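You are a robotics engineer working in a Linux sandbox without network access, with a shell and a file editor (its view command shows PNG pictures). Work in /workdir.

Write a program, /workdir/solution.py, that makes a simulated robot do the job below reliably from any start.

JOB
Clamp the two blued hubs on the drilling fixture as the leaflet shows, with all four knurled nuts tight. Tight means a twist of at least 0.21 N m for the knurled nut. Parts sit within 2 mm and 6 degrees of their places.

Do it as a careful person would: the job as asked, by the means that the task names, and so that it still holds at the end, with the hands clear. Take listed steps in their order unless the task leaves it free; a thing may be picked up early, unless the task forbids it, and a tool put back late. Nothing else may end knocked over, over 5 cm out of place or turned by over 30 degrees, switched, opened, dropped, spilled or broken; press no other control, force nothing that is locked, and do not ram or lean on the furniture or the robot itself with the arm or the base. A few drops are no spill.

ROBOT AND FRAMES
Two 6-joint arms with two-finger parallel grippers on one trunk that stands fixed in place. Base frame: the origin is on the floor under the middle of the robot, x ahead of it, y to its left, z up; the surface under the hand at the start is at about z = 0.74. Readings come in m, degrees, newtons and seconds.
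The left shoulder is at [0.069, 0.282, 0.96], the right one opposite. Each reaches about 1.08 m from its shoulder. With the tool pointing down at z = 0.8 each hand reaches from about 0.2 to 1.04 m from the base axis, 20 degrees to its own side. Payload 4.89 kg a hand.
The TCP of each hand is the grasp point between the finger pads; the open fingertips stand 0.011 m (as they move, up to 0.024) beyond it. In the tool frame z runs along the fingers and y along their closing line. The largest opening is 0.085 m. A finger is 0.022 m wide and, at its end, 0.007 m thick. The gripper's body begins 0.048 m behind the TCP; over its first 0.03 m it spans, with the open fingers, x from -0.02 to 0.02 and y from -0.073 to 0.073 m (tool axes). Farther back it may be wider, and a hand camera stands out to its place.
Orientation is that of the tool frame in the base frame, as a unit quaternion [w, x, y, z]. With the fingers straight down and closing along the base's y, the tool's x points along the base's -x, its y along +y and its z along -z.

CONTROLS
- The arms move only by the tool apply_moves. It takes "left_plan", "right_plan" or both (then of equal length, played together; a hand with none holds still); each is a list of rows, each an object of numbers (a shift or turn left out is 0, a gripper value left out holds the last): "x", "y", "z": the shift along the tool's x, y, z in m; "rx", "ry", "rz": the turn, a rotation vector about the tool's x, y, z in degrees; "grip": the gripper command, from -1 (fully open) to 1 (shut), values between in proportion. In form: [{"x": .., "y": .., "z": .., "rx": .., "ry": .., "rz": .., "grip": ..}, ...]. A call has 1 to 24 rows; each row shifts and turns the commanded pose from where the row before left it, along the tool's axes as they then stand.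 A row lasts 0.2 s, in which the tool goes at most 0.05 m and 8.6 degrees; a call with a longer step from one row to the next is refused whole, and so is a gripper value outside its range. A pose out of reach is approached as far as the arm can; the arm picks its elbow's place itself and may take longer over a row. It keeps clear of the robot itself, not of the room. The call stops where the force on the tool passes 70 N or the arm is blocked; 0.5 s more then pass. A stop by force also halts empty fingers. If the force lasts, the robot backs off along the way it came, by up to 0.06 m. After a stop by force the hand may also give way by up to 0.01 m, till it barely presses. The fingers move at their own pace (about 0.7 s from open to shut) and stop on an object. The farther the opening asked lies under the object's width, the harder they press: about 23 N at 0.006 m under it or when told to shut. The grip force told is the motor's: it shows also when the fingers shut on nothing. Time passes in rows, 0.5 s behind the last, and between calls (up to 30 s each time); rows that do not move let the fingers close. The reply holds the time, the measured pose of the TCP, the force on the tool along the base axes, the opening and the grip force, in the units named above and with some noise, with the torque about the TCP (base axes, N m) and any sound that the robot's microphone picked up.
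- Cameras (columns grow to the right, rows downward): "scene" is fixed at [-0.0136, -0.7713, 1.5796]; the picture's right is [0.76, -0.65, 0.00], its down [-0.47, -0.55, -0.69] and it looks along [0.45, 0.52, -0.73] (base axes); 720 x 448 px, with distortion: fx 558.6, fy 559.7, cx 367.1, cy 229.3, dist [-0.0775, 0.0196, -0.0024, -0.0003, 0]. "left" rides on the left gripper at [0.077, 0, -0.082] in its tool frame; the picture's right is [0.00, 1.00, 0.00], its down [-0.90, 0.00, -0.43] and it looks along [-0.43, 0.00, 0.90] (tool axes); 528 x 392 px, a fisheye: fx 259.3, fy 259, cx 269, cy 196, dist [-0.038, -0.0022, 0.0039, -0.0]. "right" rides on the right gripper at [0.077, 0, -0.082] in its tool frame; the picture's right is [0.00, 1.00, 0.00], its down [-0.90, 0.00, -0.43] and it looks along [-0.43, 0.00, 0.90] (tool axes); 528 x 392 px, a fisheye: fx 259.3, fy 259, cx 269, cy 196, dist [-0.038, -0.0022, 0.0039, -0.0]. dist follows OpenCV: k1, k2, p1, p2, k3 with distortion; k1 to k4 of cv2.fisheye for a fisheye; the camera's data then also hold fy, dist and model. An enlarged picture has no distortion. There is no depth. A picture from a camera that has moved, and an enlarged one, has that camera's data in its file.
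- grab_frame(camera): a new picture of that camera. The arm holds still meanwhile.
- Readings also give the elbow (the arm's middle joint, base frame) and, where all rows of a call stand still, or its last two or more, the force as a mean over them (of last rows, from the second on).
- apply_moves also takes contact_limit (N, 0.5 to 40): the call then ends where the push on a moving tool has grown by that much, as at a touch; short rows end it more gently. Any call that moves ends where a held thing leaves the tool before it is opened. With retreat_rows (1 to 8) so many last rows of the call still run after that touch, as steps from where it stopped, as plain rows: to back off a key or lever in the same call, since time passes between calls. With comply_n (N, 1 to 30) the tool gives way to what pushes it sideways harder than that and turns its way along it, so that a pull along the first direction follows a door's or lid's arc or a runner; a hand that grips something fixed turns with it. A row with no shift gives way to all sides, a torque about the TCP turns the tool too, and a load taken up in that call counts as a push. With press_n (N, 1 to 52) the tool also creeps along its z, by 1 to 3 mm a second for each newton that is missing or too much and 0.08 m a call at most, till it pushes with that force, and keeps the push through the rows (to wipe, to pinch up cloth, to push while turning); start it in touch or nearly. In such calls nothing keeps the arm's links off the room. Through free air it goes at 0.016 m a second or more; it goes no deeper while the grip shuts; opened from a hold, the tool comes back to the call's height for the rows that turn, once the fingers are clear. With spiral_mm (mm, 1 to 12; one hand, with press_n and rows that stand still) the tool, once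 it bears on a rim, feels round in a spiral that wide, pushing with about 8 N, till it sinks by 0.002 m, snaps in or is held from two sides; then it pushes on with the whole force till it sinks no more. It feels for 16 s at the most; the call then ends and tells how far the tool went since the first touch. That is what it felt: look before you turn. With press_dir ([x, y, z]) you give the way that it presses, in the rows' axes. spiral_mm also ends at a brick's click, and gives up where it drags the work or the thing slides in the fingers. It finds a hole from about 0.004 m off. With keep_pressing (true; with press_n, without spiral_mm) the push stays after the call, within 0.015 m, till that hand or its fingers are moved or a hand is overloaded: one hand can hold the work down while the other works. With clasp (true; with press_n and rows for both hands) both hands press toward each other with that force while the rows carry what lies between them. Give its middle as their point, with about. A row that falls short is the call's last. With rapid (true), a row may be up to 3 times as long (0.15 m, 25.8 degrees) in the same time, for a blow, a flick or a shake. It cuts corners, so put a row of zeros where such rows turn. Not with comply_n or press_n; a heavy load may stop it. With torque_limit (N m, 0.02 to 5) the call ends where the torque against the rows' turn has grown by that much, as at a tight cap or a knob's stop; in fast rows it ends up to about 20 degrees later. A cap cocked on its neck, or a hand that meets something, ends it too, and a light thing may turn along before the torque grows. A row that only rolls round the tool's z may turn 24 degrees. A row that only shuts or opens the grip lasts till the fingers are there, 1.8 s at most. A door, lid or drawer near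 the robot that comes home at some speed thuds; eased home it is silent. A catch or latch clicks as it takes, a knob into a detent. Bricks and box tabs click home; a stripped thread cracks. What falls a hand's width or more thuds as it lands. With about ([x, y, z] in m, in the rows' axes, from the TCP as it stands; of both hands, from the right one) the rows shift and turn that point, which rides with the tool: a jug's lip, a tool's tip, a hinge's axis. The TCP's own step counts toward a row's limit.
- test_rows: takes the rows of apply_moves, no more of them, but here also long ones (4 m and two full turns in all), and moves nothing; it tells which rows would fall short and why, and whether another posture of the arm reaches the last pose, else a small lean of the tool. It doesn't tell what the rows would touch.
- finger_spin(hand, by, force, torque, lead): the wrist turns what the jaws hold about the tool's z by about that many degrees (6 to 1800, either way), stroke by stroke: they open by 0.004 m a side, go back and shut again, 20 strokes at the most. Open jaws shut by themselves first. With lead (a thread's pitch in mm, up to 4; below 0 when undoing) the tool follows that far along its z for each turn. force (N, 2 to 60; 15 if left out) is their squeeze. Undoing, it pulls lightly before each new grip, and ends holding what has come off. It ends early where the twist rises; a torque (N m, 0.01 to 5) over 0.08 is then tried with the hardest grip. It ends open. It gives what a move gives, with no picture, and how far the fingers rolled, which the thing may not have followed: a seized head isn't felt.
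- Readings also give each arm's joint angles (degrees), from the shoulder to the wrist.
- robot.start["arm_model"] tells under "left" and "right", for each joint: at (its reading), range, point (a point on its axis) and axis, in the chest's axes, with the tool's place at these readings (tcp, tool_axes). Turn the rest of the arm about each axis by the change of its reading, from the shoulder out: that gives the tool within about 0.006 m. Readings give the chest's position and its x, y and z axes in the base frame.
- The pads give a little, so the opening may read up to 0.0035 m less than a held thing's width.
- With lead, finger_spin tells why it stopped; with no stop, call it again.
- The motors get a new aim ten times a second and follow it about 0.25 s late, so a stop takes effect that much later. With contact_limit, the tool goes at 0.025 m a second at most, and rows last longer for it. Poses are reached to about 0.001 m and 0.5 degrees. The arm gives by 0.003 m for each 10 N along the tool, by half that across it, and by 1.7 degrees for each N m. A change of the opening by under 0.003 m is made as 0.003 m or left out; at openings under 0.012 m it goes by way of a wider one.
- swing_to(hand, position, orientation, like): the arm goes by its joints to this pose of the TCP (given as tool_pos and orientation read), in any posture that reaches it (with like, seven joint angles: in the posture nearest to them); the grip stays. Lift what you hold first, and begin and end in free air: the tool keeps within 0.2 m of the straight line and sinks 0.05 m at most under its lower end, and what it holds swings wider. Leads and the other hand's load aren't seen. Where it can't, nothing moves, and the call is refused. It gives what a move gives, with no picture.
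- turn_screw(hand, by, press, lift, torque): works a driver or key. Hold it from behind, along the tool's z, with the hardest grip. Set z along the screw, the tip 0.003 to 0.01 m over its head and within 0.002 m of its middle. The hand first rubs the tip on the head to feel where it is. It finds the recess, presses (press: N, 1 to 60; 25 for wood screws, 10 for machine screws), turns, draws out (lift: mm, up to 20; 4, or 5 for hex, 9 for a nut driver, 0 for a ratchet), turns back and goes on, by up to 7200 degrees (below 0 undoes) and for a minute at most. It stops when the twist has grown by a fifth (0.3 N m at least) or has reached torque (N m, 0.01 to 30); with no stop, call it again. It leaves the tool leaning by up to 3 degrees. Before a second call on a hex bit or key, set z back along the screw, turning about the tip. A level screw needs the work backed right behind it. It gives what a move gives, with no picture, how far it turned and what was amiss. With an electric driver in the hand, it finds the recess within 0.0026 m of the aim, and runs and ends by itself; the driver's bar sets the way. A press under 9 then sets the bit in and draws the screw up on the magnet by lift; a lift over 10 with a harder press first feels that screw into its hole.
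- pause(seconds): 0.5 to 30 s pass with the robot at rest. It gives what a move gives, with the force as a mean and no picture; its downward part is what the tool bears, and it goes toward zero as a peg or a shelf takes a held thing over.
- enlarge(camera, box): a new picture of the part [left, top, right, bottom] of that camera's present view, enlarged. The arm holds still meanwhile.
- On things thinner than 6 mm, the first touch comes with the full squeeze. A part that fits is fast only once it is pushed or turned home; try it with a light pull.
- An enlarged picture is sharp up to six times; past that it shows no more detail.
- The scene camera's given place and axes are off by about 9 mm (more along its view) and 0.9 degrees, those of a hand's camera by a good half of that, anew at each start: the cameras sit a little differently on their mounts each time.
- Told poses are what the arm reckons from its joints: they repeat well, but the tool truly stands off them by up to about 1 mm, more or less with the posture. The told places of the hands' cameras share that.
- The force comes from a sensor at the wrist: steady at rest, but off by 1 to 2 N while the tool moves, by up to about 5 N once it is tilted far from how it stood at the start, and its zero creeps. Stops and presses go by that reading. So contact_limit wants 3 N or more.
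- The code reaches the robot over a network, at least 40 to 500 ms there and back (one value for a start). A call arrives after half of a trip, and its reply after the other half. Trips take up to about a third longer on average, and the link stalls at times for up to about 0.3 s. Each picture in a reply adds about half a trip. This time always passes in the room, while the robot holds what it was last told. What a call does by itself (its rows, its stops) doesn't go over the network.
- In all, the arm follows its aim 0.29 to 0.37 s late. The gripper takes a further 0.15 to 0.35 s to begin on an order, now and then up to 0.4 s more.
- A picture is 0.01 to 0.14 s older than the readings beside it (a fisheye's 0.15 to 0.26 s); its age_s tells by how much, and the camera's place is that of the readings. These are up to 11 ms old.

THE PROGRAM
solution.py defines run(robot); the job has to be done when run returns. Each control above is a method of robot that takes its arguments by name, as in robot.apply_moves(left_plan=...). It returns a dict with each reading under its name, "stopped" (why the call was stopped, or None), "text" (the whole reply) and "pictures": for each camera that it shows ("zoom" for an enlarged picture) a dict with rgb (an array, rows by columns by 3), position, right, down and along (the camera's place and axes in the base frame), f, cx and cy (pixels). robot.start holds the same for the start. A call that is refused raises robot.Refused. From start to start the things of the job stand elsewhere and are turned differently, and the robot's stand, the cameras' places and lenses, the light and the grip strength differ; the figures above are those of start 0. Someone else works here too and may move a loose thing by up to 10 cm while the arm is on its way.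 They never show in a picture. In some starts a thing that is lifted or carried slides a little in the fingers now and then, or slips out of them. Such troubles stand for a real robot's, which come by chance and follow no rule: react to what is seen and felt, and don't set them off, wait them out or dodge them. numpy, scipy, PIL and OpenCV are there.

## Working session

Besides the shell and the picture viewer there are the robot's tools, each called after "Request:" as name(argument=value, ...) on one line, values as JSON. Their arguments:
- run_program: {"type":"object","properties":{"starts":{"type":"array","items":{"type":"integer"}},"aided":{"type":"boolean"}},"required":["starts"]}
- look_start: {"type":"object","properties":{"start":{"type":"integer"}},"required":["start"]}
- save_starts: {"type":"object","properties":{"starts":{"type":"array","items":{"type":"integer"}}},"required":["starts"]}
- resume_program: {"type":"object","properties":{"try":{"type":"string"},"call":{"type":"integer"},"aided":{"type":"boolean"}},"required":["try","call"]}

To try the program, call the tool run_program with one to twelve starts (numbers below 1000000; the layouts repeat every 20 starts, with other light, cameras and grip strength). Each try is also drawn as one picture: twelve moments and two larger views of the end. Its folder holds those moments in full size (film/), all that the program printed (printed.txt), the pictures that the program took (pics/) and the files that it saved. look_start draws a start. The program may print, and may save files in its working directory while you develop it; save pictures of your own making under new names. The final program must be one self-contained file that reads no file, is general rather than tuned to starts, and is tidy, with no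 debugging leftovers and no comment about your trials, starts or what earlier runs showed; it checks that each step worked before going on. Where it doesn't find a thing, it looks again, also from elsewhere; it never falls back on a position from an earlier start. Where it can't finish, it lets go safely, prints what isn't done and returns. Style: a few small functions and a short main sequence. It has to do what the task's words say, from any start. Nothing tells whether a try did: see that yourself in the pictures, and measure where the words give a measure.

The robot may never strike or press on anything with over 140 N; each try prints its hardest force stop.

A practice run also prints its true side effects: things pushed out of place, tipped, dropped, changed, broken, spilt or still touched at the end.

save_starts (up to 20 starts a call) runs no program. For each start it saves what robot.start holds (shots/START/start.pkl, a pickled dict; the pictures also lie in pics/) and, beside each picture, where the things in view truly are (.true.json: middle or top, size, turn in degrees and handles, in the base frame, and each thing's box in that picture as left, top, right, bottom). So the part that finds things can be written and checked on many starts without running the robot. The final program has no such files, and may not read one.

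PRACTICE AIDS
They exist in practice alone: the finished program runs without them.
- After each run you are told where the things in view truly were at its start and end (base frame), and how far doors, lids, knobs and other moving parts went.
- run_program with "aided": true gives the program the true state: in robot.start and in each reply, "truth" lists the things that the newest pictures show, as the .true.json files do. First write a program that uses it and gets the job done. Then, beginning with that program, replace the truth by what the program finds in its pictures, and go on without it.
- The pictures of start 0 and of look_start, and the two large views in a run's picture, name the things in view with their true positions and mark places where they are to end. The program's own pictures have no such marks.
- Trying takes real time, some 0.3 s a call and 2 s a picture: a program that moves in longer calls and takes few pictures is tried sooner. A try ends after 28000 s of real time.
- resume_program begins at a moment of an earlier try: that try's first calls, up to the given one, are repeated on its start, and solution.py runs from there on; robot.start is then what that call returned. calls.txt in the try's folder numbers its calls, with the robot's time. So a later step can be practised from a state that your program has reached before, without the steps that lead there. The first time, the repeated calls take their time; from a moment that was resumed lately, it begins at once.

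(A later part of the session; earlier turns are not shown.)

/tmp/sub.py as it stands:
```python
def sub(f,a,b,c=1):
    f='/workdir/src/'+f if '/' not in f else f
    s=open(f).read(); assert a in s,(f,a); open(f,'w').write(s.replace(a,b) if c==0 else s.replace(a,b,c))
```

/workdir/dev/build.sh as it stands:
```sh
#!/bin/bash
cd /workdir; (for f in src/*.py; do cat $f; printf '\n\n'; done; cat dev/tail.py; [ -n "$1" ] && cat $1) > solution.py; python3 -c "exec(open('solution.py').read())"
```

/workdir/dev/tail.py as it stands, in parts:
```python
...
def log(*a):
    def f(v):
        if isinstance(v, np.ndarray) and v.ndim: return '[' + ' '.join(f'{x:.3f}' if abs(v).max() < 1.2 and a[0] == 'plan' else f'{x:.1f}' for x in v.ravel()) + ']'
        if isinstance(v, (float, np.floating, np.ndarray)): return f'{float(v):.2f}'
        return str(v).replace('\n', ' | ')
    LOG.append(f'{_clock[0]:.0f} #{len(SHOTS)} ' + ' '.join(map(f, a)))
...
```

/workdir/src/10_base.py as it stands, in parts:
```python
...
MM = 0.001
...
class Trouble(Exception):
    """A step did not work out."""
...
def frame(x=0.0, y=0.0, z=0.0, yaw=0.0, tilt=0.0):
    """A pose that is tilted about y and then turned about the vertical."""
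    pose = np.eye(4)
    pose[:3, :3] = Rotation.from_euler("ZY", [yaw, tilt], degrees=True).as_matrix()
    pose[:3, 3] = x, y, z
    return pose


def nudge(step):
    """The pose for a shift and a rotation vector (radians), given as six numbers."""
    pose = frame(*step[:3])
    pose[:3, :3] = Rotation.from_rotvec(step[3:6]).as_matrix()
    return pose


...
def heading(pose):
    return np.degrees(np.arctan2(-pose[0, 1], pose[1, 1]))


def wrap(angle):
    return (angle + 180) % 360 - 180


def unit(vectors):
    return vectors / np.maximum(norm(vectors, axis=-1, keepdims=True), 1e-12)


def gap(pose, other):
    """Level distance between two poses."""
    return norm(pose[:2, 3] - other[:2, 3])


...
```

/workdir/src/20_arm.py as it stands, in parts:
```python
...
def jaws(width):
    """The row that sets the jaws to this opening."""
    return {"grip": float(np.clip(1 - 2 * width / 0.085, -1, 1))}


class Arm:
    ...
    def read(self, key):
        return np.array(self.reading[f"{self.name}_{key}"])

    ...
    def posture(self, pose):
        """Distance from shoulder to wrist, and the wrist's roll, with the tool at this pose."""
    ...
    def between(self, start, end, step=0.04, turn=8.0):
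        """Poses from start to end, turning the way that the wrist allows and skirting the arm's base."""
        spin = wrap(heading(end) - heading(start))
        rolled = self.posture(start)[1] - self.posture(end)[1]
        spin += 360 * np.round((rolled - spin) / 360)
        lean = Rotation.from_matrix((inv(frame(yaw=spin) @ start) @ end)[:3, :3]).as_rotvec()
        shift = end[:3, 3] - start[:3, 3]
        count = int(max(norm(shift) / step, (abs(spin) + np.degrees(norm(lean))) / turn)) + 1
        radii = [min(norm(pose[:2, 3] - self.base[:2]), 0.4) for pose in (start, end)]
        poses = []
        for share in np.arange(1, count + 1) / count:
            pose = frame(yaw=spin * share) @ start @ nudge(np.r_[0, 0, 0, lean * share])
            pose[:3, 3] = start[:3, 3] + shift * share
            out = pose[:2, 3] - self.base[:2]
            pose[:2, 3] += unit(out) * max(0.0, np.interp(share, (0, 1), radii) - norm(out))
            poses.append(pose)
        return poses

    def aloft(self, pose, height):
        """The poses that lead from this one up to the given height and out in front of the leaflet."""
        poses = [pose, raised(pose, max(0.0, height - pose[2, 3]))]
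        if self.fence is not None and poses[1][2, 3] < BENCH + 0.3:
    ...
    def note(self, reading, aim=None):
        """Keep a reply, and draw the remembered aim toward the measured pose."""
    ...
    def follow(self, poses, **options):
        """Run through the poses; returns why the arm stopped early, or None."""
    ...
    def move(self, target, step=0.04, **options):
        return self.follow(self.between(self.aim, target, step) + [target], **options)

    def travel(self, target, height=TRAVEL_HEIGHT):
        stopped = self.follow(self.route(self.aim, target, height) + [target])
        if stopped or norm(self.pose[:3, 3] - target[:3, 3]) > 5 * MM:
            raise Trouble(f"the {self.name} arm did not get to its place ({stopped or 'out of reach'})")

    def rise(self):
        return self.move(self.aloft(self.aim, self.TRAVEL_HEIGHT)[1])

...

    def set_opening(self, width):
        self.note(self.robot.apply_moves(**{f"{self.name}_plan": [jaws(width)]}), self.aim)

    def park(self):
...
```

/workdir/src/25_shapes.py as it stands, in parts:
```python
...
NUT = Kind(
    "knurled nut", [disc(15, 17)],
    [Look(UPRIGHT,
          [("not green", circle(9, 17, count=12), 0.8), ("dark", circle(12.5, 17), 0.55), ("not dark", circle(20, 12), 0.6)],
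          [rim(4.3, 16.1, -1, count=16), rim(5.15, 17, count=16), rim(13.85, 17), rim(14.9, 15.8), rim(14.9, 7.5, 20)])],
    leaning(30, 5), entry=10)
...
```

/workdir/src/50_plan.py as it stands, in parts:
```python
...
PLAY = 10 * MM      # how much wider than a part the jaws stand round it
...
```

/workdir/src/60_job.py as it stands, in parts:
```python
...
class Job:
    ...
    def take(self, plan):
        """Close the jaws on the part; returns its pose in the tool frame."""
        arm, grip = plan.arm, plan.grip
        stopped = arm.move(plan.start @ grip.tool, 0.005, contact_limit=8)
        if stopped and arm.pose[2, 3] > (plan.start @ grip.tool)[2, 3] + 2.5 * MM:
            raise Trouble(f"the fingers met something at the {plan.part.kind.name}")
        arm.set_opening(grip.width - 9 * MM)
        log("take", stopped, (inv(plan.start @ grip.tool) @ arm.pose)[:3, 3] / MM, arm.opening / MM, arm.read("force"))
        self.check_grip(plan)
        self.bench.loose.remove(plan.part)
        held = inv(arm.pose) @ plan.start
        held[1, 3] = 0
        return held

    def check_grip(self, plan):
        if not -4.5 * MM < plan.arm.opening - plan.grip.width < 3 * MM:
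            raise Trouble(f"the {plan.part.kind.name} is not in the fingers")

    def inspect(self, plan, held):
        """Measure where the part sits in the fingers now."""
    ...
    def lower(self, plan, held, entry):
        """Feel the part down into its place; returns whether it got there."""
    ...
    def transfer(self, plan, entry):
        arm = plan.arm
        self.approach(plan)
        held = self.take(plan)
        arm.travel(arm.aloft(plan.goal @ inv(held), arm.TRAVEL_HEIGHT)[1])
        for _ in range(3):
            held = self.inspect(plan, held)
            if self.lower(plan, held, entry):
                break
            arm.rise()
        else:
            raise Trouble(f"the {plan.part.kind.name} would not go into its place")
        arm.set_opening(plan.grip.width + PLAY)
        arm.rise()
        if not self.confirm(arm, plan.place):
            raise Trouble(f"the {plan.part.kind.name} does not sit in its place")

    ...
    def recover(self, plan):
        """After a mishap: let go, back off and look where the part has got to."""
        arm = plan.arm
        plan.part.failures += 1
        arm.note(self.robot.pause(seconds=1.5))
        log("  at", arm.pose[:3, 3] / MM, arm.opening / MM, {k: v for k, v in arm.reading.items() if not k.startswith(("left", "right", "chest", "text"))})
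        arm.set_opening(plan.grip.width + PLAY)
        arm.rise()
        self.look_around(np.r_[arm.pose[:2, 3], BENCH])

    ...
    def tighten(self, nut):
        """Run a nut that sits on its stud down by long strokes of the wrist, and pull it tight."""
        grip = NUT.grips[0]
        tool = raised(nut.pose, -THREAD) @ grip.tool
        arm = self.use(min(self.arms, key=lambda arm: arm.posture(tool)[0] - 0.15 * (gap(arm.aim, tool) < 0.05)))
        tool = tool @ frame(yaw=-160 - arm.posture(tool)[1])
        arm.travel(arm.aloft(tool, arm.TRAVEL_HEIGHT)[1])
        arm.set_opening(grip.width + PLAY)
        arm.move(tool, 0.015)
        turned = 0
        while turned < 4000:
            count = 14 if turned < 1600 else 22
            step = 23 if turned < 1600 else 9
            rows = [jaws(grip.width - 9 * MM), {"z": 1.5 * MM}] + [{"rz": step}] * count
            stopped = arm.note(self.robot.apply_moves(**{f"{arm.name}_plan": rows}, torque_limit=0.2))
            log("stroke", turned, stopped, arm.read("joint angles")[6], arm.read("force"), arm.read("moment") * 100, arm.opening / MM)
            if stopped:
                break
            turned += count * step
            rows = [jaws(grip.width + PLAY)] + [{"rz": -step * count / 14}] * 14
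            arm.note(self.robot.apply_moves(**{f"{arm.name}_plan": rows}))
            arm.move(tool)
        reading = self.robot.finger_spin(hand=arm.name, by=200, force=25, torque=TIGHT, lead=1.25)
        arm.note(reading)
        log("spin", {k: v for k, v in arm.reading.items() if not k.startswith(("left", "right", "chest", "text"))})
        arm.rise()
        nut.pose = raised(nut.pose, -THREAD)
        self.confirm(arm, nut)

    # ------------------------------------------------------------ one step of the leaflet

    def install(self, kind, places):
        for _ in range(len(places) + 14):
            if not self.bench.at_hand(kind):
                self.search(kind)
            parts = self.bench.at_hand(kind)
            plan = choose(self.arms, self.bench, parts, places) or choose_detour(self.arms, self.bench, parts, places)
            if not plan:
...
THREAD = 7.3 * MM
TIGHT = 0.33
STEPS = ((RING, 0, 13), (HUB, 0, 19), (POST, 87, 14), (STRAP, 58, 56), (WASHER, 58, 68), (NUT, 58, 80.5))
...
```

View /tmp/m.png

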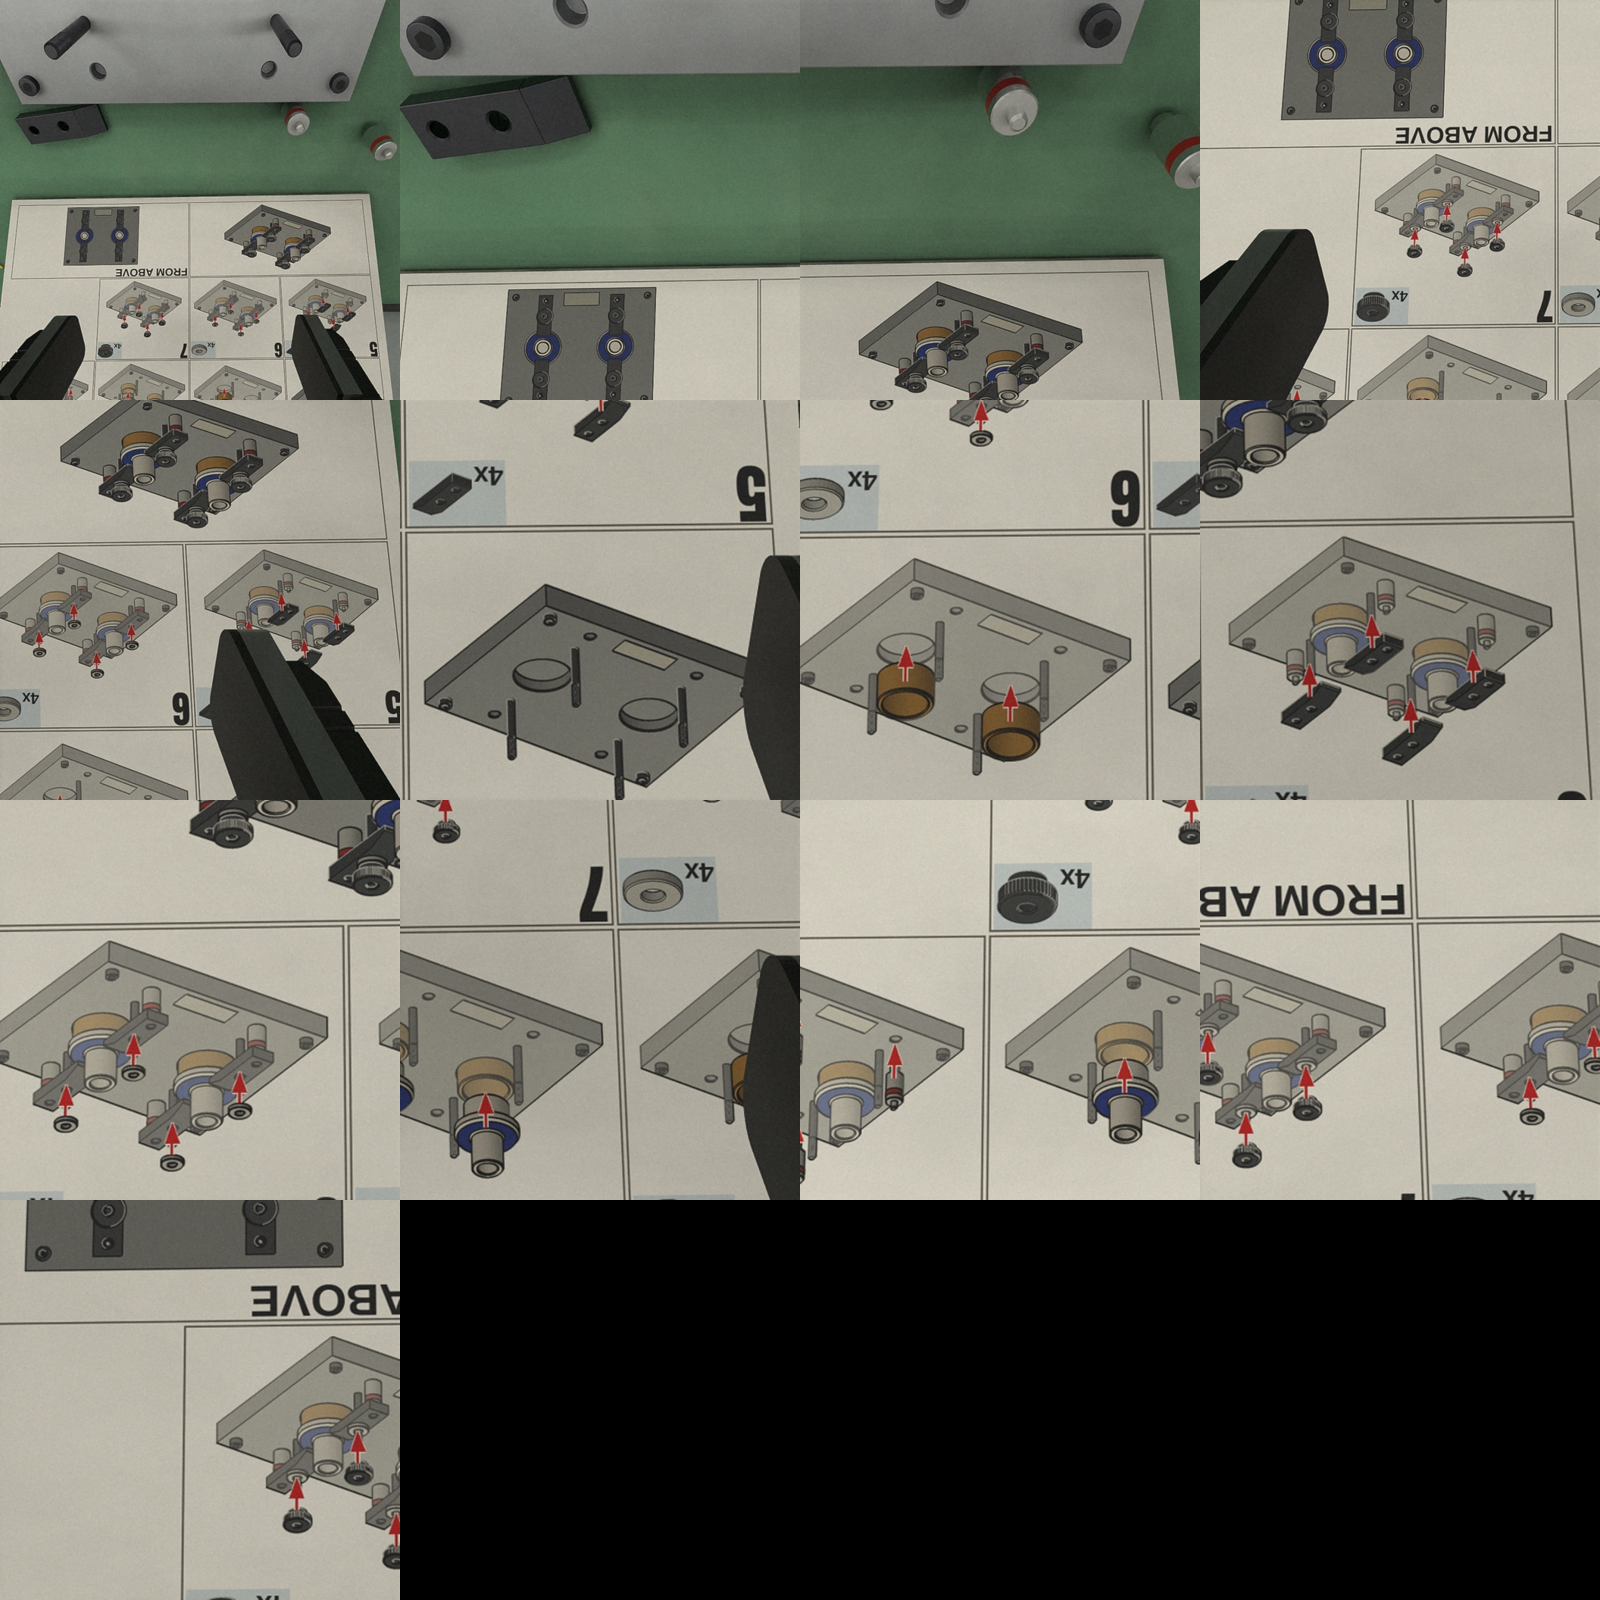

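```bash
cd /workdir; python3 - <<'E'
exec(open('/tmp/sub.py').read())
sub('20_arm.py','''        count = int(max(norm(shift) / step, (abs(spin) + np.degrees(norm(lean))) / turn)) + 1
        radii = [min(norm(pose[:2, 3] - self.base[:2]), 0.4) for pose in (start, end)]
        poses = []
        for share in np.arange(1, count + 1) / count:
            pose = frame(yaw=spin * share) @ start @ nudge(np.r_[0, 0, 0, lean * share])
            pose[:3, 3] = start[:3, 3] + shift * share
            out = pose[:2, 3] - self.base[:2]
            pose[:2, 3] += unit(out) * max(0.0, np.interp(share, (0, 1), radii) - norm(out))
            poses.append(pose)
        return poses
''','''        radii = [min(norm(pose[:2, 3] - self.base[:2]), 0.4) for pose in (start, end)]

        def at(share):
            pose = frame(yaw=spin * share) @ start @ nudge(np.r_[0, 0, 0, lean * share])
            pose[:3, 3] = start[:3, 3] + shift * share
            out = pose[:2, 3] - self.base[:2]
            pose[:2, 3] += unit(out) * max(0.0, np.interp(share, (0, 1), radii) - norm(out))
            return pose

        length = 30 * norm(np.diff([at(share)[:3, 3] for share in np.linspace(0, 1, 31)], axis=0), axis=1).max()
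        count = int(max(length / step, (abs(spin) + np.degrees(norm(lean))) / turn)) + 1
        return [at(share) for share in np.arange(1, count + 1) / count]
''')
sub('20_arm.py','''    def set_opening(self, width):
        self.note(self.robot.apply_moves(**{f"{self.name}_plan": [jaws(width)]}), self.aim)
''','''    def act(self, rows, aim=None, **options):
        return self.note(self.robot.apply_moves(**{f"{self.name}_plan": rows}, **options), aim)

    def set_opening(self, width):
        self.act([jaws(width)], self.aim)

    def roll(self, angle, first, **options):
        """Run the first rows, then roll the wrist as fast as it goes."""
        count = int(abs(angle) / 23.5) + 1
        return self.act(first + [{"rz": angle / count}] * count, **options)
''')
s=open('src/60_job.py').read()
a=s.index("        turned = 0\n"); b=s.index("        arm.rise()\n        nut.pose")
s=s[:a]+'''        shut, free = jaws(grip.width - 9 * MM), jaws(grip.width + PLAY)
        for _ in range(12):
            start = arm.posture(arm.aim)[1]
            arm.follow([tool @ frame(yaw=wrap(heading(tool) - heading(arm.aim)))]) if gap(arm.aim, tool) > 1.2 * MM else None
            lift = {"z": float(arm.aim[2, 3] - tool[2, 3] + 1.5 * MM)}
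            stopped = arm.roll(160 - start, [shut, lift], torque_limit=0.2)
            log("stroke", stopped and stopped[:20], start, arm.posture(arm.aim)[1], arm.read("force"), arm.read("moment") * 100, arm.opening / MM, (arm.pose - tool)[:3, 3] / MM)
            self.check_grip(arm, NUT, grip)
            arm.roll(-160 - arm.posture(arm.aim)[1], [free, {"z": -1.5 * MM}])
            if stopped and self.pull_tight(arm, shut, free):
                break
        else:
            raise Trouble("a nut did not come tight")
'''+s[b:]
s=s.replace('''    # ------------------------------------------------------------ one step''','''    def pull_tight(self, arm, shut, free):
        """Turn the nut in small steps until the wrist feels the twist asked for."""
        arm.act([shut, {}, {}])
        rest, twists = arm.read("moment")[2], []
        while len(twists) < 15 and max(twists, default=0) < 0.45:
            arm.act([{"rz": 4}, {}, {}])
            twists.append(abs(arm.read("moment")[2] - rest))
        log("pull", rest * 100, np.array(twists) * 100, arm.read("grip_force"), arm.reading["text"][-900:] if len(self.bench.seated) == 17 else "")
        arm.act([free])
        return max(twists) > TIGHT

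    # ------------------------------------------------------------ one step''')
s=s.replace('''    def check_grip(self, plan):
        if not -4.5 * MM < plan.arm.opening - plan.grip.width < 3 * MM:
            raise Trouble(f"the {plan.part.kind.name} is not in the fingers")''','''    def check_grip(self, arm, kind, grip):
        if not -4.5 * MM < arm.opening - grip.width < 3 * MM:
            raise Trouble(f"the {kind.name} is not in the fingers")''')
s=s.replace("self.check_grip(plan)","self.check_grip(arm, plan.part.kind, plan.grip)")
s=s.replace('''        else:
            raise Trouble(f"the {plan.part.kind.name} would not go into its place")''','''        else:
            plan.goal = plan.start
            arm.travel(arm.aloft(plan.goal @ inv(held), arm.TRAVEL_HEIGHT)[1])
            self.lower(plan, self.inspect(plan, held), 0.0)
            self.bench.loose.append(plan.part)
            raise Trouble(f"the {plan.part.kind.name} would not go into its place")''')
s=s.replace("TIGHT = 0.33","TIGHT = 0.27")
s=s.replace('''        plan.part.failures += 1
''','''        plan.part.failures += 1
        log("  text", arm.reading["text"][:300], arm.reading["text"][-200:])
''')
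open('src/60_job.py','w').write(s)
E
dev/build.sh; sed -n '/def tighten/,/def install/p' src/60_job.py
```

```text
    def tighten(self, nut):
        """Run a nut that sits on its stud down by long strokes of the wrist, and pull it tight."""
        grip = NUT.grips[0]
        tool = raised(nut.pose, -THREAD) @ grip.tool
        arm = self.use(min(self.arms, key=lambda arm: arm.posture(tool)[0] - 0.15 * (gap(arm.aim, tool) < 0.05)))
        tool = tool @ frame(yaw=-160 - arm.posture(tool)[1])
        arm.travel(arm.aloft(tool, arm.TRAVEL_HEIGHT)[1])
        arm.set_opening(grip.width + PLAY)
        arm.move(tool, 0.015)
        shut, free = jaws(grip.width - 9 * MM), jaws(grip.width + PLAY)
        for _ in range(12):
            start = arm.posture(arm.aim)[1]
            arm.follow([tool @ frame(yaw=wrap(heading(tool) - heading(arm.aim)))]) if gap(arm.aim, tool) > 1.2 * MM else None
            lift = {"z": float(arm.aim[2, 3] - tool[2, 3] + 1.5 * MM)}
            stopped = arm.roll(160 - start, [shut, lift], torque_limit=0.2)
            log("stroke", stopped and stopped[:20], start, arm.posture(arm.aim)[1], arm.read("force"), arm.read("moment") * 100, arm.opening / MM, (arm.pose - tool)[:3, 3] / MM)
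            self.check_grip(arm, NUT, grip)
            arm.roll(-160 - arm.posture(arm.aim)[1], [free, {"z": -1.5 * MM}])
            if stopped and self.pull_tight(arm, shut, free):
                break
        else:
            raise Trouble("a nut did not come tight")
        arm.rise()
        nut.pose = raised(nut.pose, -THREAD)
        self.confirm(arm, nut)

    def pull_tight(self, arm, shut, free):
        """Turn the nut in small steps until the wrist feels the twist asked for."""
        arm.act([shut, {}, {}])
        rest, twists = arm.read("moment")[2], []
        while len(twists) < 15 and max(twists, default=0) < 0.45:
            arm.act([{"rz": 4}, {}, {}])
            twists.append(abs(arm.read("moment")[2] - rest))
        log("pull", rest * 100, np.array(twists) * 100, arm.read("grip_force"), arm.reading["text"][-900:] if len(self.bench.seated) == 17 else "")
        arm.act([free])
        return max(twists) > TIGHT

    # ------------------------------------------------------------ one step of the leaflet

    def install(self, kind, places):
```

```bash
cd /workdir; python3 - <<'E'
exec(open('/tmp/sub.py').read())
s=open('src/60_job.py').read()
a=s.index("            start = arm.posture(arm.aim)[1]\n"); b=s.index("        else:\n            raise Trouble(\"a nut did not")
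s=s[:a]+'''            stopped = arm.roll(322, [shut, {"z": 1.5 * MM}], torque_limit=0.2)
            log("stroke", stopped and stopped[:20], arm.posture(arm.aim)[1], arm.read("force"), arm.read("moment") * 100, arm.opening / MM, (arm.pose - tool)[:3, 3] / MM)
            self.check_grip(arm, NUT, grip)
            arm.roll(-160 - arm.posture(arm.aim)[1], [free, {"z": -1.5 * MM}])
            if stopped:
                arm.move(tool)
                if self.pull_tight(arm, shut, free):
                    break
                arm.move(tool)
'''+s[b:]
open('src/60_job.py','w').write(s)
E
dev/build.sh
```

```text
(no output)
```

Request:
run_program(starts=[24,28,30,37])

```text
start 24: the program ran to its end; ended at 83 s after 41 calls; force stops 0; side effects: none; picture: runs/019_start24/film.png
truly, at the start (base frame, m): nest ring middle [0.301, 0.29, 0.756], turned -58.0 degrees; blued hub middle [0.329, -0.088, 0.776], turned 152.0 degrees; nest ring middle [0.467, 0.362, 0.756], turned -133.0 degrees; blued hub middle [0.453, -0.316, 0.776], turned 178.0 degrees; heel post middle [0.466, 0.272, 0.765], turned 11.0 degrees; strap clamp middle [0.593, -0.368, 0.746], turned -140.0 degrees; thick washer middle [0.542, 0.275, 0.768], turned -90.0 degrees; heel post middle [0.337, 0.012, 0.749], turned -77.0 degrees; strap clamp middle [0.565, -0.478, 0.746], turned 134.0 degrees; thick washer middle [0.542, 0.225, 0.768], turned -90.0 degrees; heel post middle [0.333, 0.101, 0.765], turned -42.0 degrees; strap clamp middle [0.648, -0.04, 0.746], turned -13.0 degrees; thick washer middle [0.542, 0.175, 0.768], turned -90.0 degrees; heel post middle [0.67, 0.203, 0.765], turned 164.0 degrees; strap clamp middle [0.341, -0.515, 0.746], turned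 -172.0 degrees; thick washer middle [0.542, 0.125, 0.768], turned -90.0 degrees
truly, at the end (base frame, m): nest ring middle [0.301, 0.29, 0.756], turned -58.0 degrees; blued hub middle [0.329, -0.088, 0.776], turned 152.0 degrees; nest ring middle [0.467, 0.362, 0.756], turned -133.0 degrees; blued hub middle [0.453, -0.316, 0.776], turned 178.0 degrees; heel post middle [0.466, 0.272, 0.765], turned 11.0 degrees; strap clamp middle [0.593, -0.368, 0.746], turned -140.0 degrees; thick washer middle [0.542, 0.275, 0.768], turned -90.0 degrees; heel post middle [0.337, 0.012, 0.749], turned -77.0 degrees; strap clamp middle [0.565, -0.478, 0.746], turned 134.0 degrees; thick washer middle [0.542, 0.225, 0.768], turned -90.0 degrees; heel post middle [0.333, 0.101, 0.765], turned -42.0 degrees; strap clamp middle [0.648, -0.04, 0.746], turned -13.0 degrees; thick washer middle [0.542, 0.175, 0.768], turned -90.0 degrees; heel post middle [0.67, 0.203, 0.765], turned 164.0 degrees; strap clamp middle [0.341, -0.515, 0.746], turned -172.0 degrees; thick washer middle [0.542, 0.125, 0.768], turned -90.0 degrees
e Trouble(f"the {arm.name} camera could not be calibrated")
<run_path>.Trouble: the left camera could not be calibrated

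start 28: the program did not end by itself; ended at 423 s after 237 calls; force stops 0; side effects: none; picture: runs/019_start28/film.png
truly, at the start (base frame, m): nest ring middle [0.676, 0.071, 0.756], turned 75.0 degrees; blued hub middle [0.831, -0.27, 0.776], turned -172.0 degrees; nest ring middle [0.685, 0.174, 0.756], turned -32.0 degrees; blued hub middle [0.637, -0.49, 0.776], turned -164.0 degrees; heel post middle [0.823, 0.416, 0.765], turned 78.0 degrees; strap clamp middle [0.924, -0.355, 0.746], turned 116.0 degrees; thick washer middle [0.803, 0.275, 0.768], turned -80.0 degrees; heel post middle [0.765, 0.343, 0.765], turned -162.0 degrees; strap clamp middle [0.818, -0.435, 0.746], turned 176.0 degrees; thick washer middle [0.812, 0.226, 0.768], turned -80.0 degrees; heel post middle [0.987, 0.125, 0.765], turned -8.0 degrees; strap clamp middle [0.796, -0.52, 0.746], turned 99.0 degrees; thick washer middle [0.821, 0.177, 0.768], turned -80.0 degrees; heel post middle [0.699, 0.345, 0.765], turned -135.0 degrees; strap clamp middle [0.648, -0.384, 0.746], turned -149.0 degrees; thick washer middle [0.829, 0.128, 0.768], turned -80.0 degrees
truly, at the end (base frame, m): nest ring middle [0.795, -0.034, 0.769], turned 19.0 degrees; blued hub middle [0.795, -0.034, 0.795], turned -146.0 degrees; nest ring middle [0.795, -0.164, 0.769], turned -47.0 degrees; blued hub middle [0.795, -0.164, 0.795], turned -134.0 degrees; heel post middle [0.708, -0.035, 0.779], turned 30.0 degrees; strap clamp middle [0.924, -0.355, 0.746], turned 116.0 degrees; thick washer middle [0.803, 0.275, 0.768], turned -80.0 degrees; heel post middle [0.882, -0.035, 0.779], turned -178.0 degrees; strap clamp middle [0.735, -0.035, 0.802], turned 91.0 degrees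; thick washer middle [0.812, 0.226, 0.768], turned -80.0 degrees; heel post middle [0.882, -0.165, 0.779], turned 69.0 degrees; strap clamp middle [0.735, -0.165, 0.802], turned 90.0 degrees; thick washer middle [0.821, 0.177, 0.768], turned -80.0 degrees; heel post middle [0.708, -0.165, 0.779], turned 45.0 degrees; strap clamp middle [0.648, -0.384, 0.746], turned -149.0 degrees; knurled nut middle [0.614, -0.063, 0.748], turned 77.0 degrees

start 30: the program ran to its end; ended at 702 s after 1046 calls; force stops 0; side effects: none; picture: runs/019_start30/film.png
truly, at the start (base frame, m): nest ring middle [0.286, 0.133, 0.756], turned 146.0 degrees; blued hub middle [0.382, -0.237, 0.776], turned 99.0 degrees; nest ring middle [0.357, 0.316, 0.756], turned 27.0 degrees; blued hub middle [0.501, -0.375, 0.776], turned 115.0 degrees; heel post middle [0.331, 0.236, 0.765], turned -152.0 degrees; strap clamp middle [0.291, -0.413, 0.746], turned -11.0 degrees; thick washer middle [0.492, 0.325, 0.768], turned -90.0 degrees; heel post middle [0.26, 0.203, 0.765], turned 30.0 degrees; strap clamp middle [0.488, -0.234, 0.746], turned -117.0 degrees; thick washer middle [0.492, 0.275, 0.768], turned -90.0 degrees; heel post middle [0.449, 0.179, 0.765], turned -172.0 degrees; strap clamp middle [0.628, -0.235, 0.746], turned 171.0 degrees; thick washer middle [0.492, 0.225, 0.768], turned -90.0 degrees; heel post middle [0.28, -0.063, 0.765], turned -115.0 degrees; strap clamp middle [0.425, -0.555, 0.746], turned -168.0 degrees; thick washer middle [0.492, 0.175, 0.768], turned -90.0 degrees
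truly, at the end (base frame, m): nest ring middle [0.446, 0.015, 0.769], turned 116.0 degrees; blued hub middle [0.445, -0.116, 0.795], turned 99.0 degrees; nest ring middle [0.445, -0.116, 0.769], turned -18.0 degrees; blued hub middle [0.446, 0.015, 0.795], turned 161.0 degrees; heel post middle [0.358, 0.015, 0.779], turned -167.0 degrees; strap clamp middle [0.291, -0.413, 0.746], turned -11.0 degrees; thick washer middle [0.492, 0.325, 0.768], turned -90.0 degrees; heel post middle [0.358, -0.115, 0.779], turned 15.0 degrees; strap clamp middle [0.505, 0.015, 0.802], turned -90.0 degrees; thick washer middle [0.492, 0.275, 0.768], turned -90.0 degrees; heel post middle [0.532, 0.015, 0.779], turned 159.0 degrees; strap clamp middle [0.385, -0.115, 0.802], turned 90.0 degrees; thick washer middle [0.492, 0.225, 0.768], turned -90.0 degrees; heel post middle [0.532, -0.115, 0.779], turned -100.0 degrees; strap clamp middle [0.505, -0.115, 0.802], turned -90.0 degrees; thick washer middle [0.492, 0.175, 0.768], turned -90.0 degrees
install
    raise Trouble(f"there is no way to take a {kind.name}")
<run_path>.Trouble: there is no way to take a strap

start 37: the program ran to its end; ended at 689 s after 317 calls; force stops 0; side effects: none; picture: runs/019_start37/film.png
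truly, at the start (base frame, m): nest ring middle [0.378, 0.214, 0.756], turned 153.0 degrees; blued hub middle [0.644, -0.454, 0.776], turned -80.0 degrees; nest ring middle [0.43, 0.384, 0.756], turned -69.0 degrees; blued hub middle [0.355, -0.554, 0.776], turned 81.0 degrees; heel post middle [0.559, 0.28, 0.765], turned -51.0 degrees; strap clamp middle [0.342, -0.231, 0.746], turned -7.0 degrees; thick washer middle [0.561, 0.216, 0.768], turned -84.0 degrees; heel post middle [0.387, 0.282, 0.765], turned 74.0 degrees; strap clamp middle [0.609, -0.291, 0.746], turned -104.0 degrees; thick washer middle [0.567, 0.166, 0.768], turned -84.0 degrees; heel post middle [0.328, -0.036, 0.765], turned 135.0 degrees; strap clamp middle [0.511, -0.287, 0.746], turned -170.0 degrees; thick washer middle [0.572, 0.116, 0.768], turned -84.0 degrees; heel post middle [0.632, -0.216, 0.765], turned -139.0 degrees; strap clamp middle [0.509, -0.461, 0.746], turned -41.0 degrees; thick washer middle [0.578, 0.067, 0.768], turned -84.0 degrees
truly, at the end (base frame, m): nest ring middle [0.495, -0.165, 0.769], turned 115.0 degrees; blued hub middle [0.494, -0.166, 0.795], turned -51.0 degrees; nest ring middle [0.496, -0.035, 0.769], turned -113.0 degrees; blued hub middle [0.496, -0.035, 0.795], turned 157.0 degrees; heel post middle [0.582, -0.035, 0.779], turned -81.0 degrees; strap clamp middle [0.332, -0.178, 0.746], turned -11.0 degrees; thick washer middle [0.561, 0.216, 0.768], turned -84.0 degrees; heel post middle [0.408, -0.165, 0.779], turned 45.0 degrees; strap clamp middle [0.555, -0.165, 0.802], turned -90.0 degrees; thick washer middle [0.567, 0.166, 0.768], turned -84.0 degrees; heel post middle [0.408, -0.035, 0.779], turned 150.0 degrees; strap clamp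 middle [0.435, -0.035, 0.802], turned 90.0 degrees; thick washer middle [0.572, 0.116, 0.768], turned -84.0 degrees; heel post middle [0.582, -0.165, 0.779], turned -124.0 degrees; strap clamp middle [0.435, -0.165, 0.802], turned 90.0 degrees; thick washer middle [0.578, 0.067, 0.768], turned -84.0 degrees
install
    raise Trouble(f"there is no way to take a {kind.name}")
<run_path>.Trouble: there is no way to take a strap
```

```bash
cd /workdir; cat runs/019_start24/log.txt | cut -c1-200; ls runs/019_start28; cat runs/019_start28/printed.txt; tail -5 runs/019_start28/calls.txt; for n in 30 37; do echo == $n; grep -v '  fit' runs/019_start$n/log.txt | cut -c1-170; done
```

```text
33 #9 calibrated [494.9 -100.3] [3.2 3.0 -2.6] [94.7 93.3 94.9 91.6 86.6 95.8]
83 #19 calibrated [495.3 -98.9] [1.1 2.5 3.1] [93.6 90.1 92.0 88.4 35.5 39.6]
83 #19 Traceback (most recent call last): |   File "solution.py", line 1198, in run |     _run(robot) |     ~~~~^^^^^^^ |   File "solution.py", line 1170, in run |     job.explore() |     ~~~~~~~~~~~^
83 #19 real 110.27 cpu 10.80
calls.txt
film
film.png
pics
printed.txt
solution.py
233 417.8 s enlarge
234 418.0 s test_rows
235 421.6 s apply_moves
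236 422.5 s apply_moves
237 422.6 s enlarge
== 30
31 #8 calibrated [444.3 -50.2] [3.9 -1.4 6.1] [93.6 92.0 93.3 86.5 84.2 93.5]
82 #18 calibrated [444.7 -49.0] [4.0 3.8 -5.4] [94.5 93.2 93.3 90.8 88.4 85.8]
97 #22 explored 2 2 4 4 4 4
97 #22 plan nest ring right [0.285 0.132] 5.46 0 0 [0.444 0.015] True
119 #24 look [-0.2 0.1] [-0.2 0.1] -0.00 0.90
119 #24 take None [-0.9 -0.2 0.1] 57.70 [0.9 0.4 0.0]
126 #25 lower [-0.4 -0.3] True [0.1 -0.2 0.1] [-0.8 0.4 -2.4]
135 #26 confirm [0.0 0.1] 0.90
135 #26 plan nest ring right [0.355 0.314] 5.41 0 0 [0.444 -0.115] True
141 #28 look [0.0 0.4] [0.0 0.4] 0.00 0.88
141 #28 take None [-0.0 0.3 -0.2] 56.70 [-0.5 0.5 -0.8]
149 #29 lower [0.5 1.1] True [0.0 -0.2 -0.0] [-0.1 0.3 -3.1]
158 #30 confirm [0.2 0.1] 0.90
158 #30 plan hub right [0.500 -0.375] 0.76 0 0 [0.444 0.015] True
164 #32 look [0.1 0.0] [0.1 0.0] -0.00 0.91
164 #32 take None [-0.6 0.2 -0.1] 31.60 [0.0 -0.1 -1.0]
173 #33 lower [0.2 -0.5] False [0.5 -0.2 0.2] [0.7 0.2 -0.3]
183 #34 confirm [0.5 -0.2] 0.93
183 #34 plan hub right [0.381 -0.237] 6.09 0 0 [0.444 -0.115] True
190 #36 look [-0.0 0.1] [-0.0 0.1] 0.00 0.92
190 #36 take None [-0.4 -0.2 -0.1] 31.60 [0.6 1.6 -0.5]
197 #37 lower [-0.1 -0.4] True [-0.2 -0.1 23.9] [-0.1 -0.4 -6.5]
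197 #37 spiral {'stopped': 'stopped in row 2 (right hand): it sank and bears again, or is held from two sides; the commanded pose is now the measured one', 'time_s': 204.
207 #38 confirm [0.1 -0.6] 0.89
207 #38 plan heel post left [0.448 0.178] 2.20 0 0 [0.531 0.015] True
222 #40 look [0.1 -0.0] [0.1 -0.0] 0.00 0.80
222 #40 take None [-0.8 0.3 0.8] 17.70 [-0.1 0.2 0.5]
229 #41 lower [0.7 0.7] False [0.3 0.4 -0.1] [-1.4 0.5 4.8]
238 #42 confirm [0.3 0.3] 0.85
238 #42 plan heel post left [0.279 -0.064] 2.96 0 0 [0.531 -0.115] True
245 #44 look [0.1 -0.1] [0.1 -0.1] 0.00 0.89
245 #44 take None [0.2 -0.1 0.9] 18.00 [-0.3 0.4 0.7]
253 #45 lower [-0.1 0.4] False [0.6 0.2 -0.1] [1.3 0.1 6.2]
262 #46 confirm [0.1 0.5] 0.81
262 #46 plan heel post left [0.330 0.235] 9.77 0 0 [0.357 0.015] True
271 #48 look [0.5 -0.0] [0.5 -0.0] -0.00 0.86
271 #48 take None [-0.5 -0.7 0.9] 18.00 [0.1 0.2 0.3]
279 #49 lower [-0.8 -0.4] False [0.2 -0.7 -0.1] [1.2 0.2 5.7]
288 #50 confirm [-0.0 -0.2] 0.94
288 #50 plan heel post left [0.258 0.202] 11.82 0 0 [0.357 -0.115] True
296 #52 look [-0.0 -0.2] [-0.0 -0.2] 0.00 0.86
296 #52 take None [0.1 -0.1 -0.8] 18.00 [0.1 0.4 0.3]
304 #53 lower [-1.2 0.2] False [1.0 -0.7 -0.3] [1.8 -0.6 4.0]
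313 #54 confirm [0.2 -0.0] 0.94
313 #54 plan strap left [0.486 -0.234] 3.73 0 -4 [0.502 0.015] True
322 #56 look [0.4 0.0] [0.4 0.0] -0.13 0.71
322 #56 take None [-0.1 0.0 0.3] 24.80 [-0.2 0.3 1.2]
329 #57 lower [0.1 -0.0] True [0.6 -0.4 0.4] [-0.7 0.6 0.8]
339 #58 confirm [1.1 0.1] 0.85
339 #58 plan strap right [0.627 -0.233] 2.41 0 -4 [0.386 -0.115] True
354 #60 look [-6.0 5.3] [-6.0 5.3] 1.13 0.01
354 #60 TROUBLE the strap is not where it was
354 #60   text time_s: 353.6 | left_tool_pos: [0.3631, 0.6614, 1.1195] | left_orientation: [0.001, -0.38, 0.925, -0.001] | left_force: [0.4, 0.5, -0.2] | left_moment: [-0
354 #60   at [626.9 -237.7 788.0] 35.70 {'stopped': None, 'time_s': 356.1, 'pictures': {}}
364 #61 plan strap right [0.681 -0.286] 1.18 0 -4 [0.386 -0.115] True
373 #63 look [0.4 0.6] [0.4 0.6] 0.74 0.67
373 #63 take None [0.4 -0.1 0.2] 25.10 [0.6 0.0 -0.7]
381 #64 lower [0.2 0.1] True [0.6 0.3 -0.1] [0.1 -0.1 -0.6]
391 #65 confirm [-0.7 0.5] 0.81
391 #65 plan strap right [0.424 -0.554] 5.65 0 -4 [0.502 -0.115] True
399 #67 look [-0.0 0.3] [-0.0 0.3] -0.07 0.79
399 #67 take None [0.1 1.0 0.3] 24.80 [0.7 -0.1 -0.8]
407 #68 lower [-0.4 -0.3] True [0.3 -0.0 0.0] [0.7 -0.5 0.1]
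417 #69 confirm [0.2 -0.5] 0.81
417 #69 Traceback (most recent call last): |   File "solution.py", line 1198, in run |     _run(robot) |     ~~~~^^^^^^^ |   File "solution.py", line 1172, in run |     j
417 #69 real 2630.49 cpu 90.62
== 37
38 #8 calibrated [495.9 -99.7] [-1.1 0.2 -4.0] [94.4 94.2 95.0 91.1 90.7 96.3]
98 #18 calibrated [495.7 -100.2] [-1.7 2.9 1.0] [94.5 93.7 93.1 93.2 92.4 84.9]
116 #22 explored 2 2 4 4 4 4
116 #22 plan nest ring right [0.380 0.215] 6.04 0 0 [0.496 -0.165] True
142 #24 look [-0.1 -0.0] [-0.1 -0.0] 0.00 0.92
142 #24 take None [-0.1 -0.5 0.3] 57.70 [-0.9 -0.9 0.9]
151 #25 lower [0.3 -0.3] True [-0.5 0.2 8.6] [-2.6 1.9 -1.5]
151 #25 spiral {'stopped': 'stopped in row 2 (right hand): it sank and bears again, or is held from two sides; the commanded pose is now the measured one', 'time_s': 163.
165 #26 lower [0.4 0.1] True [0.1 0.3 10.0] [-2.0 -0.4 -3.0]
165 #26 spiral {'stopped': 'stopped in row 2 (right hand): it sank and bears again, or is held from two sides; the commanded pose is now the measured one', 'time_s': 175.
180 #27 confirm [-0.3 -0.1] 0.95
180 #27 plan nest ring left [0.433 0.385] 6.79 0 0 [0.496 -0.035] True
195 #29 look [0.1 0.4] [0.1 0.4] -0.00 0.89
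195 #29 take None [-0.2 0.2 0.4] 57.70 [-0.1 -0.6 0.1]
204 #30 lower [0.1 -0.3] True [0.2 0.2 1.1] [-0.1 -0.2 -1.3]
215 #31 confirm [0.8 -0.3] 0.94
215 #31 plan hub right [0.645 -0.453] 0.87 0 0 [0.496 -0.165] True
232 #33 look [0.1 -0.0] [0.1 -0.0] 0.00 0.93
232 #33 take None [-0.4 -0.3 0.4] 31.60 [-0.3 -0.2 -0.2]
241 #34 lower [0.0 -0.6] True [-0.3 -0.6 23.5] [-0.6 -0.3 -6.4]
241 #34 spiral {'stopped': None, 'time_s': 265.8, 'the right tool went since the first touch': [-0.0023, -0.0007, -0.0001], 'pictures': {}} [-2.4 -1.1 0.0]
270 #35 confirm [-0.8 -0.7] 0.95
270 #35 plan hub right [0.357 -0.555] 9.07 0 0 [0.496 -0.035] True
280 #37 look [0.0 0.0] [0.0 0.0] -0.00 0.93
280 #37 take None [0.2 0.0 0.1] 31.60 [-1.1 0.0 -0.3]
291 #38 lower [0.8 -0.5] False [0.4 -0.1 -0.1] [-2.5 -0.1 0.4]
303 #39 confirm [0.5 -0.3] 0.91
303 #39 plan heel post right [0.634 -0.216] 1.48 0 0 [0.583 -0.165] True
312 #41 look [0.1 0.4] [0.1 0.4] 0.00 0.84
312 #41 take None [0.0 -0.3 -0.0] 17.90 [-0.7 0.3 1.1]
320 #42 lower [-0.0 -0.1] True [0.3 -0.2 -0.0] [-1.3 0.2 0.6]
331 #43 confirm [0.0 0.1] 0.89
331 #43 plan heel post left [0.560 0.281] 1.55 0 0 [0.583 -0.035] True
347 #45 look [0.2 0.1] [0.2 0.1] 0.00 0.90
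347 #45 take None [0.3 -0.4 -0.1] 17.90 [-0.3 -1.0 0.7]
356 #46 lower [0.9 0.3] False [0.8 0.2 0.0] [-1.8 0.3 4.0]
367 #47 confirm [0.6 -0.0] 0.90
367 #47 plan heel post left [0.329 -0.035] 2.79 0 0 [0.409 -0.035] True
377 #49 look [0.0 0.1] [0.0 0.1] 0.00 0.92
377 #49 take None [-0.2 0.4 0.6] 17.90 [-0.3 -0.3 0.6]
385 #50 lower [0.4 -0.5] True [0.3 -0.1 -0.0] [-0.6 -0.4 0.7]
396 #51 confirm [0.3 -0.1] 0.94
396 #51 plan heel post left [0.387 0.284] 7.49 0 0 [0.409 -0.165] True
405 #53 look [0.3 0.3] [0.3 0.3] 0.00 0.86
405 #53 take None [0.3 -0.8 0.4] 17.60 [-0.8 -0.4 0.9]
416 #54 lower [0.4 -0.1] False [0.2 0.2 0.0] [-1.4 0.3 5.0]
426 #55 confirm [-0.0 0.2] 0.93
426 #55 plan strap left [0.342 -0.233] 3.75 0 -4 [0.438 -0.035] True
445 #57 look [-6.0 -6.2] [-6.0 -6.2] 7.72 0.06
445 #57 TROUBLE the strap is not where it was
445 #57   text time_s: 445.4 | left_tool_pos: [0.3417, -0.2287, 0.7883] | left_orientation: [0.001, 0.75, 0.662, 0.001] | left_force: [-0.2, -0.6, 0.9] | left_moment: [0.
445 #57   at [341.7 -227.8 788.4] 34.70 {'stopped': None, 'time_s': 448.5, 'pictures': {}}
469 #58 plan strap right [0.509 -0.462] 1.61 0 -4 [0.438 -0.165] True
484 #60 look [-0.2 -0.0] [-0.2 -0.0] 0.21 0.88
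484 #60 take None [-0.5 0.1 0.4] 24.90 [-1.4 0.3 1.4]
495 #61 lower [0.3 0.1] True [0.4 0.2 0.0] [-1.5 0.3 0.6]
508 #62 confirm [-0.1 0.3] 0.90
508 #62 plan strap right [0.512 -0.286] 1.75 0 -4 [0.438 -0.035] True
519 #64 look [-0.2 0.4] [-0.2 0.4] 0.24 0.83
519 #64 take None [0.3 -0.5 -0.2] 25.20 [-1.0 0.3 0.8]
530 #65 lower [-0.0 0.2] True [-0.6 0.4 0.3] [-1.3 0.2 1.7]
543 #66 confirm [-0.7 0.1] 0.91
543 #66 plan strap right [0.609 -0.290] 1.32 0 -4 [0.554 -0.165] True
554 #68 look [-0.1 0.3] [-0.1 0.3] -0.37 0.82
554 #68 take None [-0.4 -0.2 -0.2] 24.90 [-1.3 0.9 0.8]
562 #69 lower [0.4 -0.1] True [0.5 -0.3 0.2] [-1.6 0.4 1.4]
576 #70 confirm [0.7 -0.1] 0.88
576 #70 plan strap right [0.341 -0.232] 19.97 0 8 [0.554 -0.035] True
590 #72 look [6.0 0.5] [6.0 0.5] -7.10 0.07
590 #72 TROUBLE the strap is not where it was
590 #72   text time_s: 590.1 | left_tool_pos: [0.3589, 0.6584, 1.1224] | left_orientation: [0.0, -0.383, 0.924, 0.003] | left_force: [-0.6, -0.8, 0.3] | left_moment: [0.1
590 #72   at [340.1 -240.0 787.7] 35.60 {'stopped': None, 'time_s': 593.8, 'pictures': {}}
604 #73 plan strap right [0.333 -0.180] 20.27 -15 -4 [0.554 -0.035] True
616 #74 TROUBLE there is no room round the strap
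616 #74   text time_s: 615.6 | left_tool_pos: [0.359, 0.6583, 1.1224] | left_orientation: [0.0, -0.383, 0.924, 0.003] | left_force: [-0.6, -0.6, 0.5] | left_mean force: [
616 #74   at [333.6 -176.2 868.2] 35.60 {'stopped': None, 'time_s': 619.9, 'pictures': {}}
630 #75 plan strap right [0.341 -0.232] 27.64 0 8 [0.554 -0.035] True
645 #77 look [6.2 -5.9] [6.2 -5.9] -1.86 0.06
645 #77 TROUBLE the strap is not where it was
645 #77   text time_s: 645.4 | left_tool_pos: [0.3589, 0.6583, 1.1224] | left_orientation: [0.0, -0.383, 0.924, 0.003] | left_force: [-0.4, -0.6, 0.0] | left_moment: [0.1
645 #77   at [340.3 -240.3 787.7] 35.30 {'stopped': None, 'time_s': 649.2, 'pictures': {}}
660 #78 plan strap right [0.341 -0.232] 35.60 0 8 [0.554 -0.035] True
674 #80 look [6.1 -4.1] [6.1 -4.1] -5.51 0.07
674 #80 TROUBLE the strap is not where it was
674 #80   text time_s: 674.3 | left_tool_pos: [0.3589, 0.6583, 1.1225] | left_orientation: [0.0, -0.383, 0.924, 0.003] | left_force: [-0.4, -0.6, 0.3] | left_moment: [0.1
674 #80   at [340.9 -239.5 788.3] 34.70 {'stopped': None, 'time_s': 677.9, 'pictures': {}}
688 #81 Traceback (most recent call last): |   File "solution.py", line 1198, in run |     _run(robot) |     ~~~~^^^^^^^ |   File "solution.py", line 1172, in run |     j
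688 #81 real 1134.80 cpu 86.42
```

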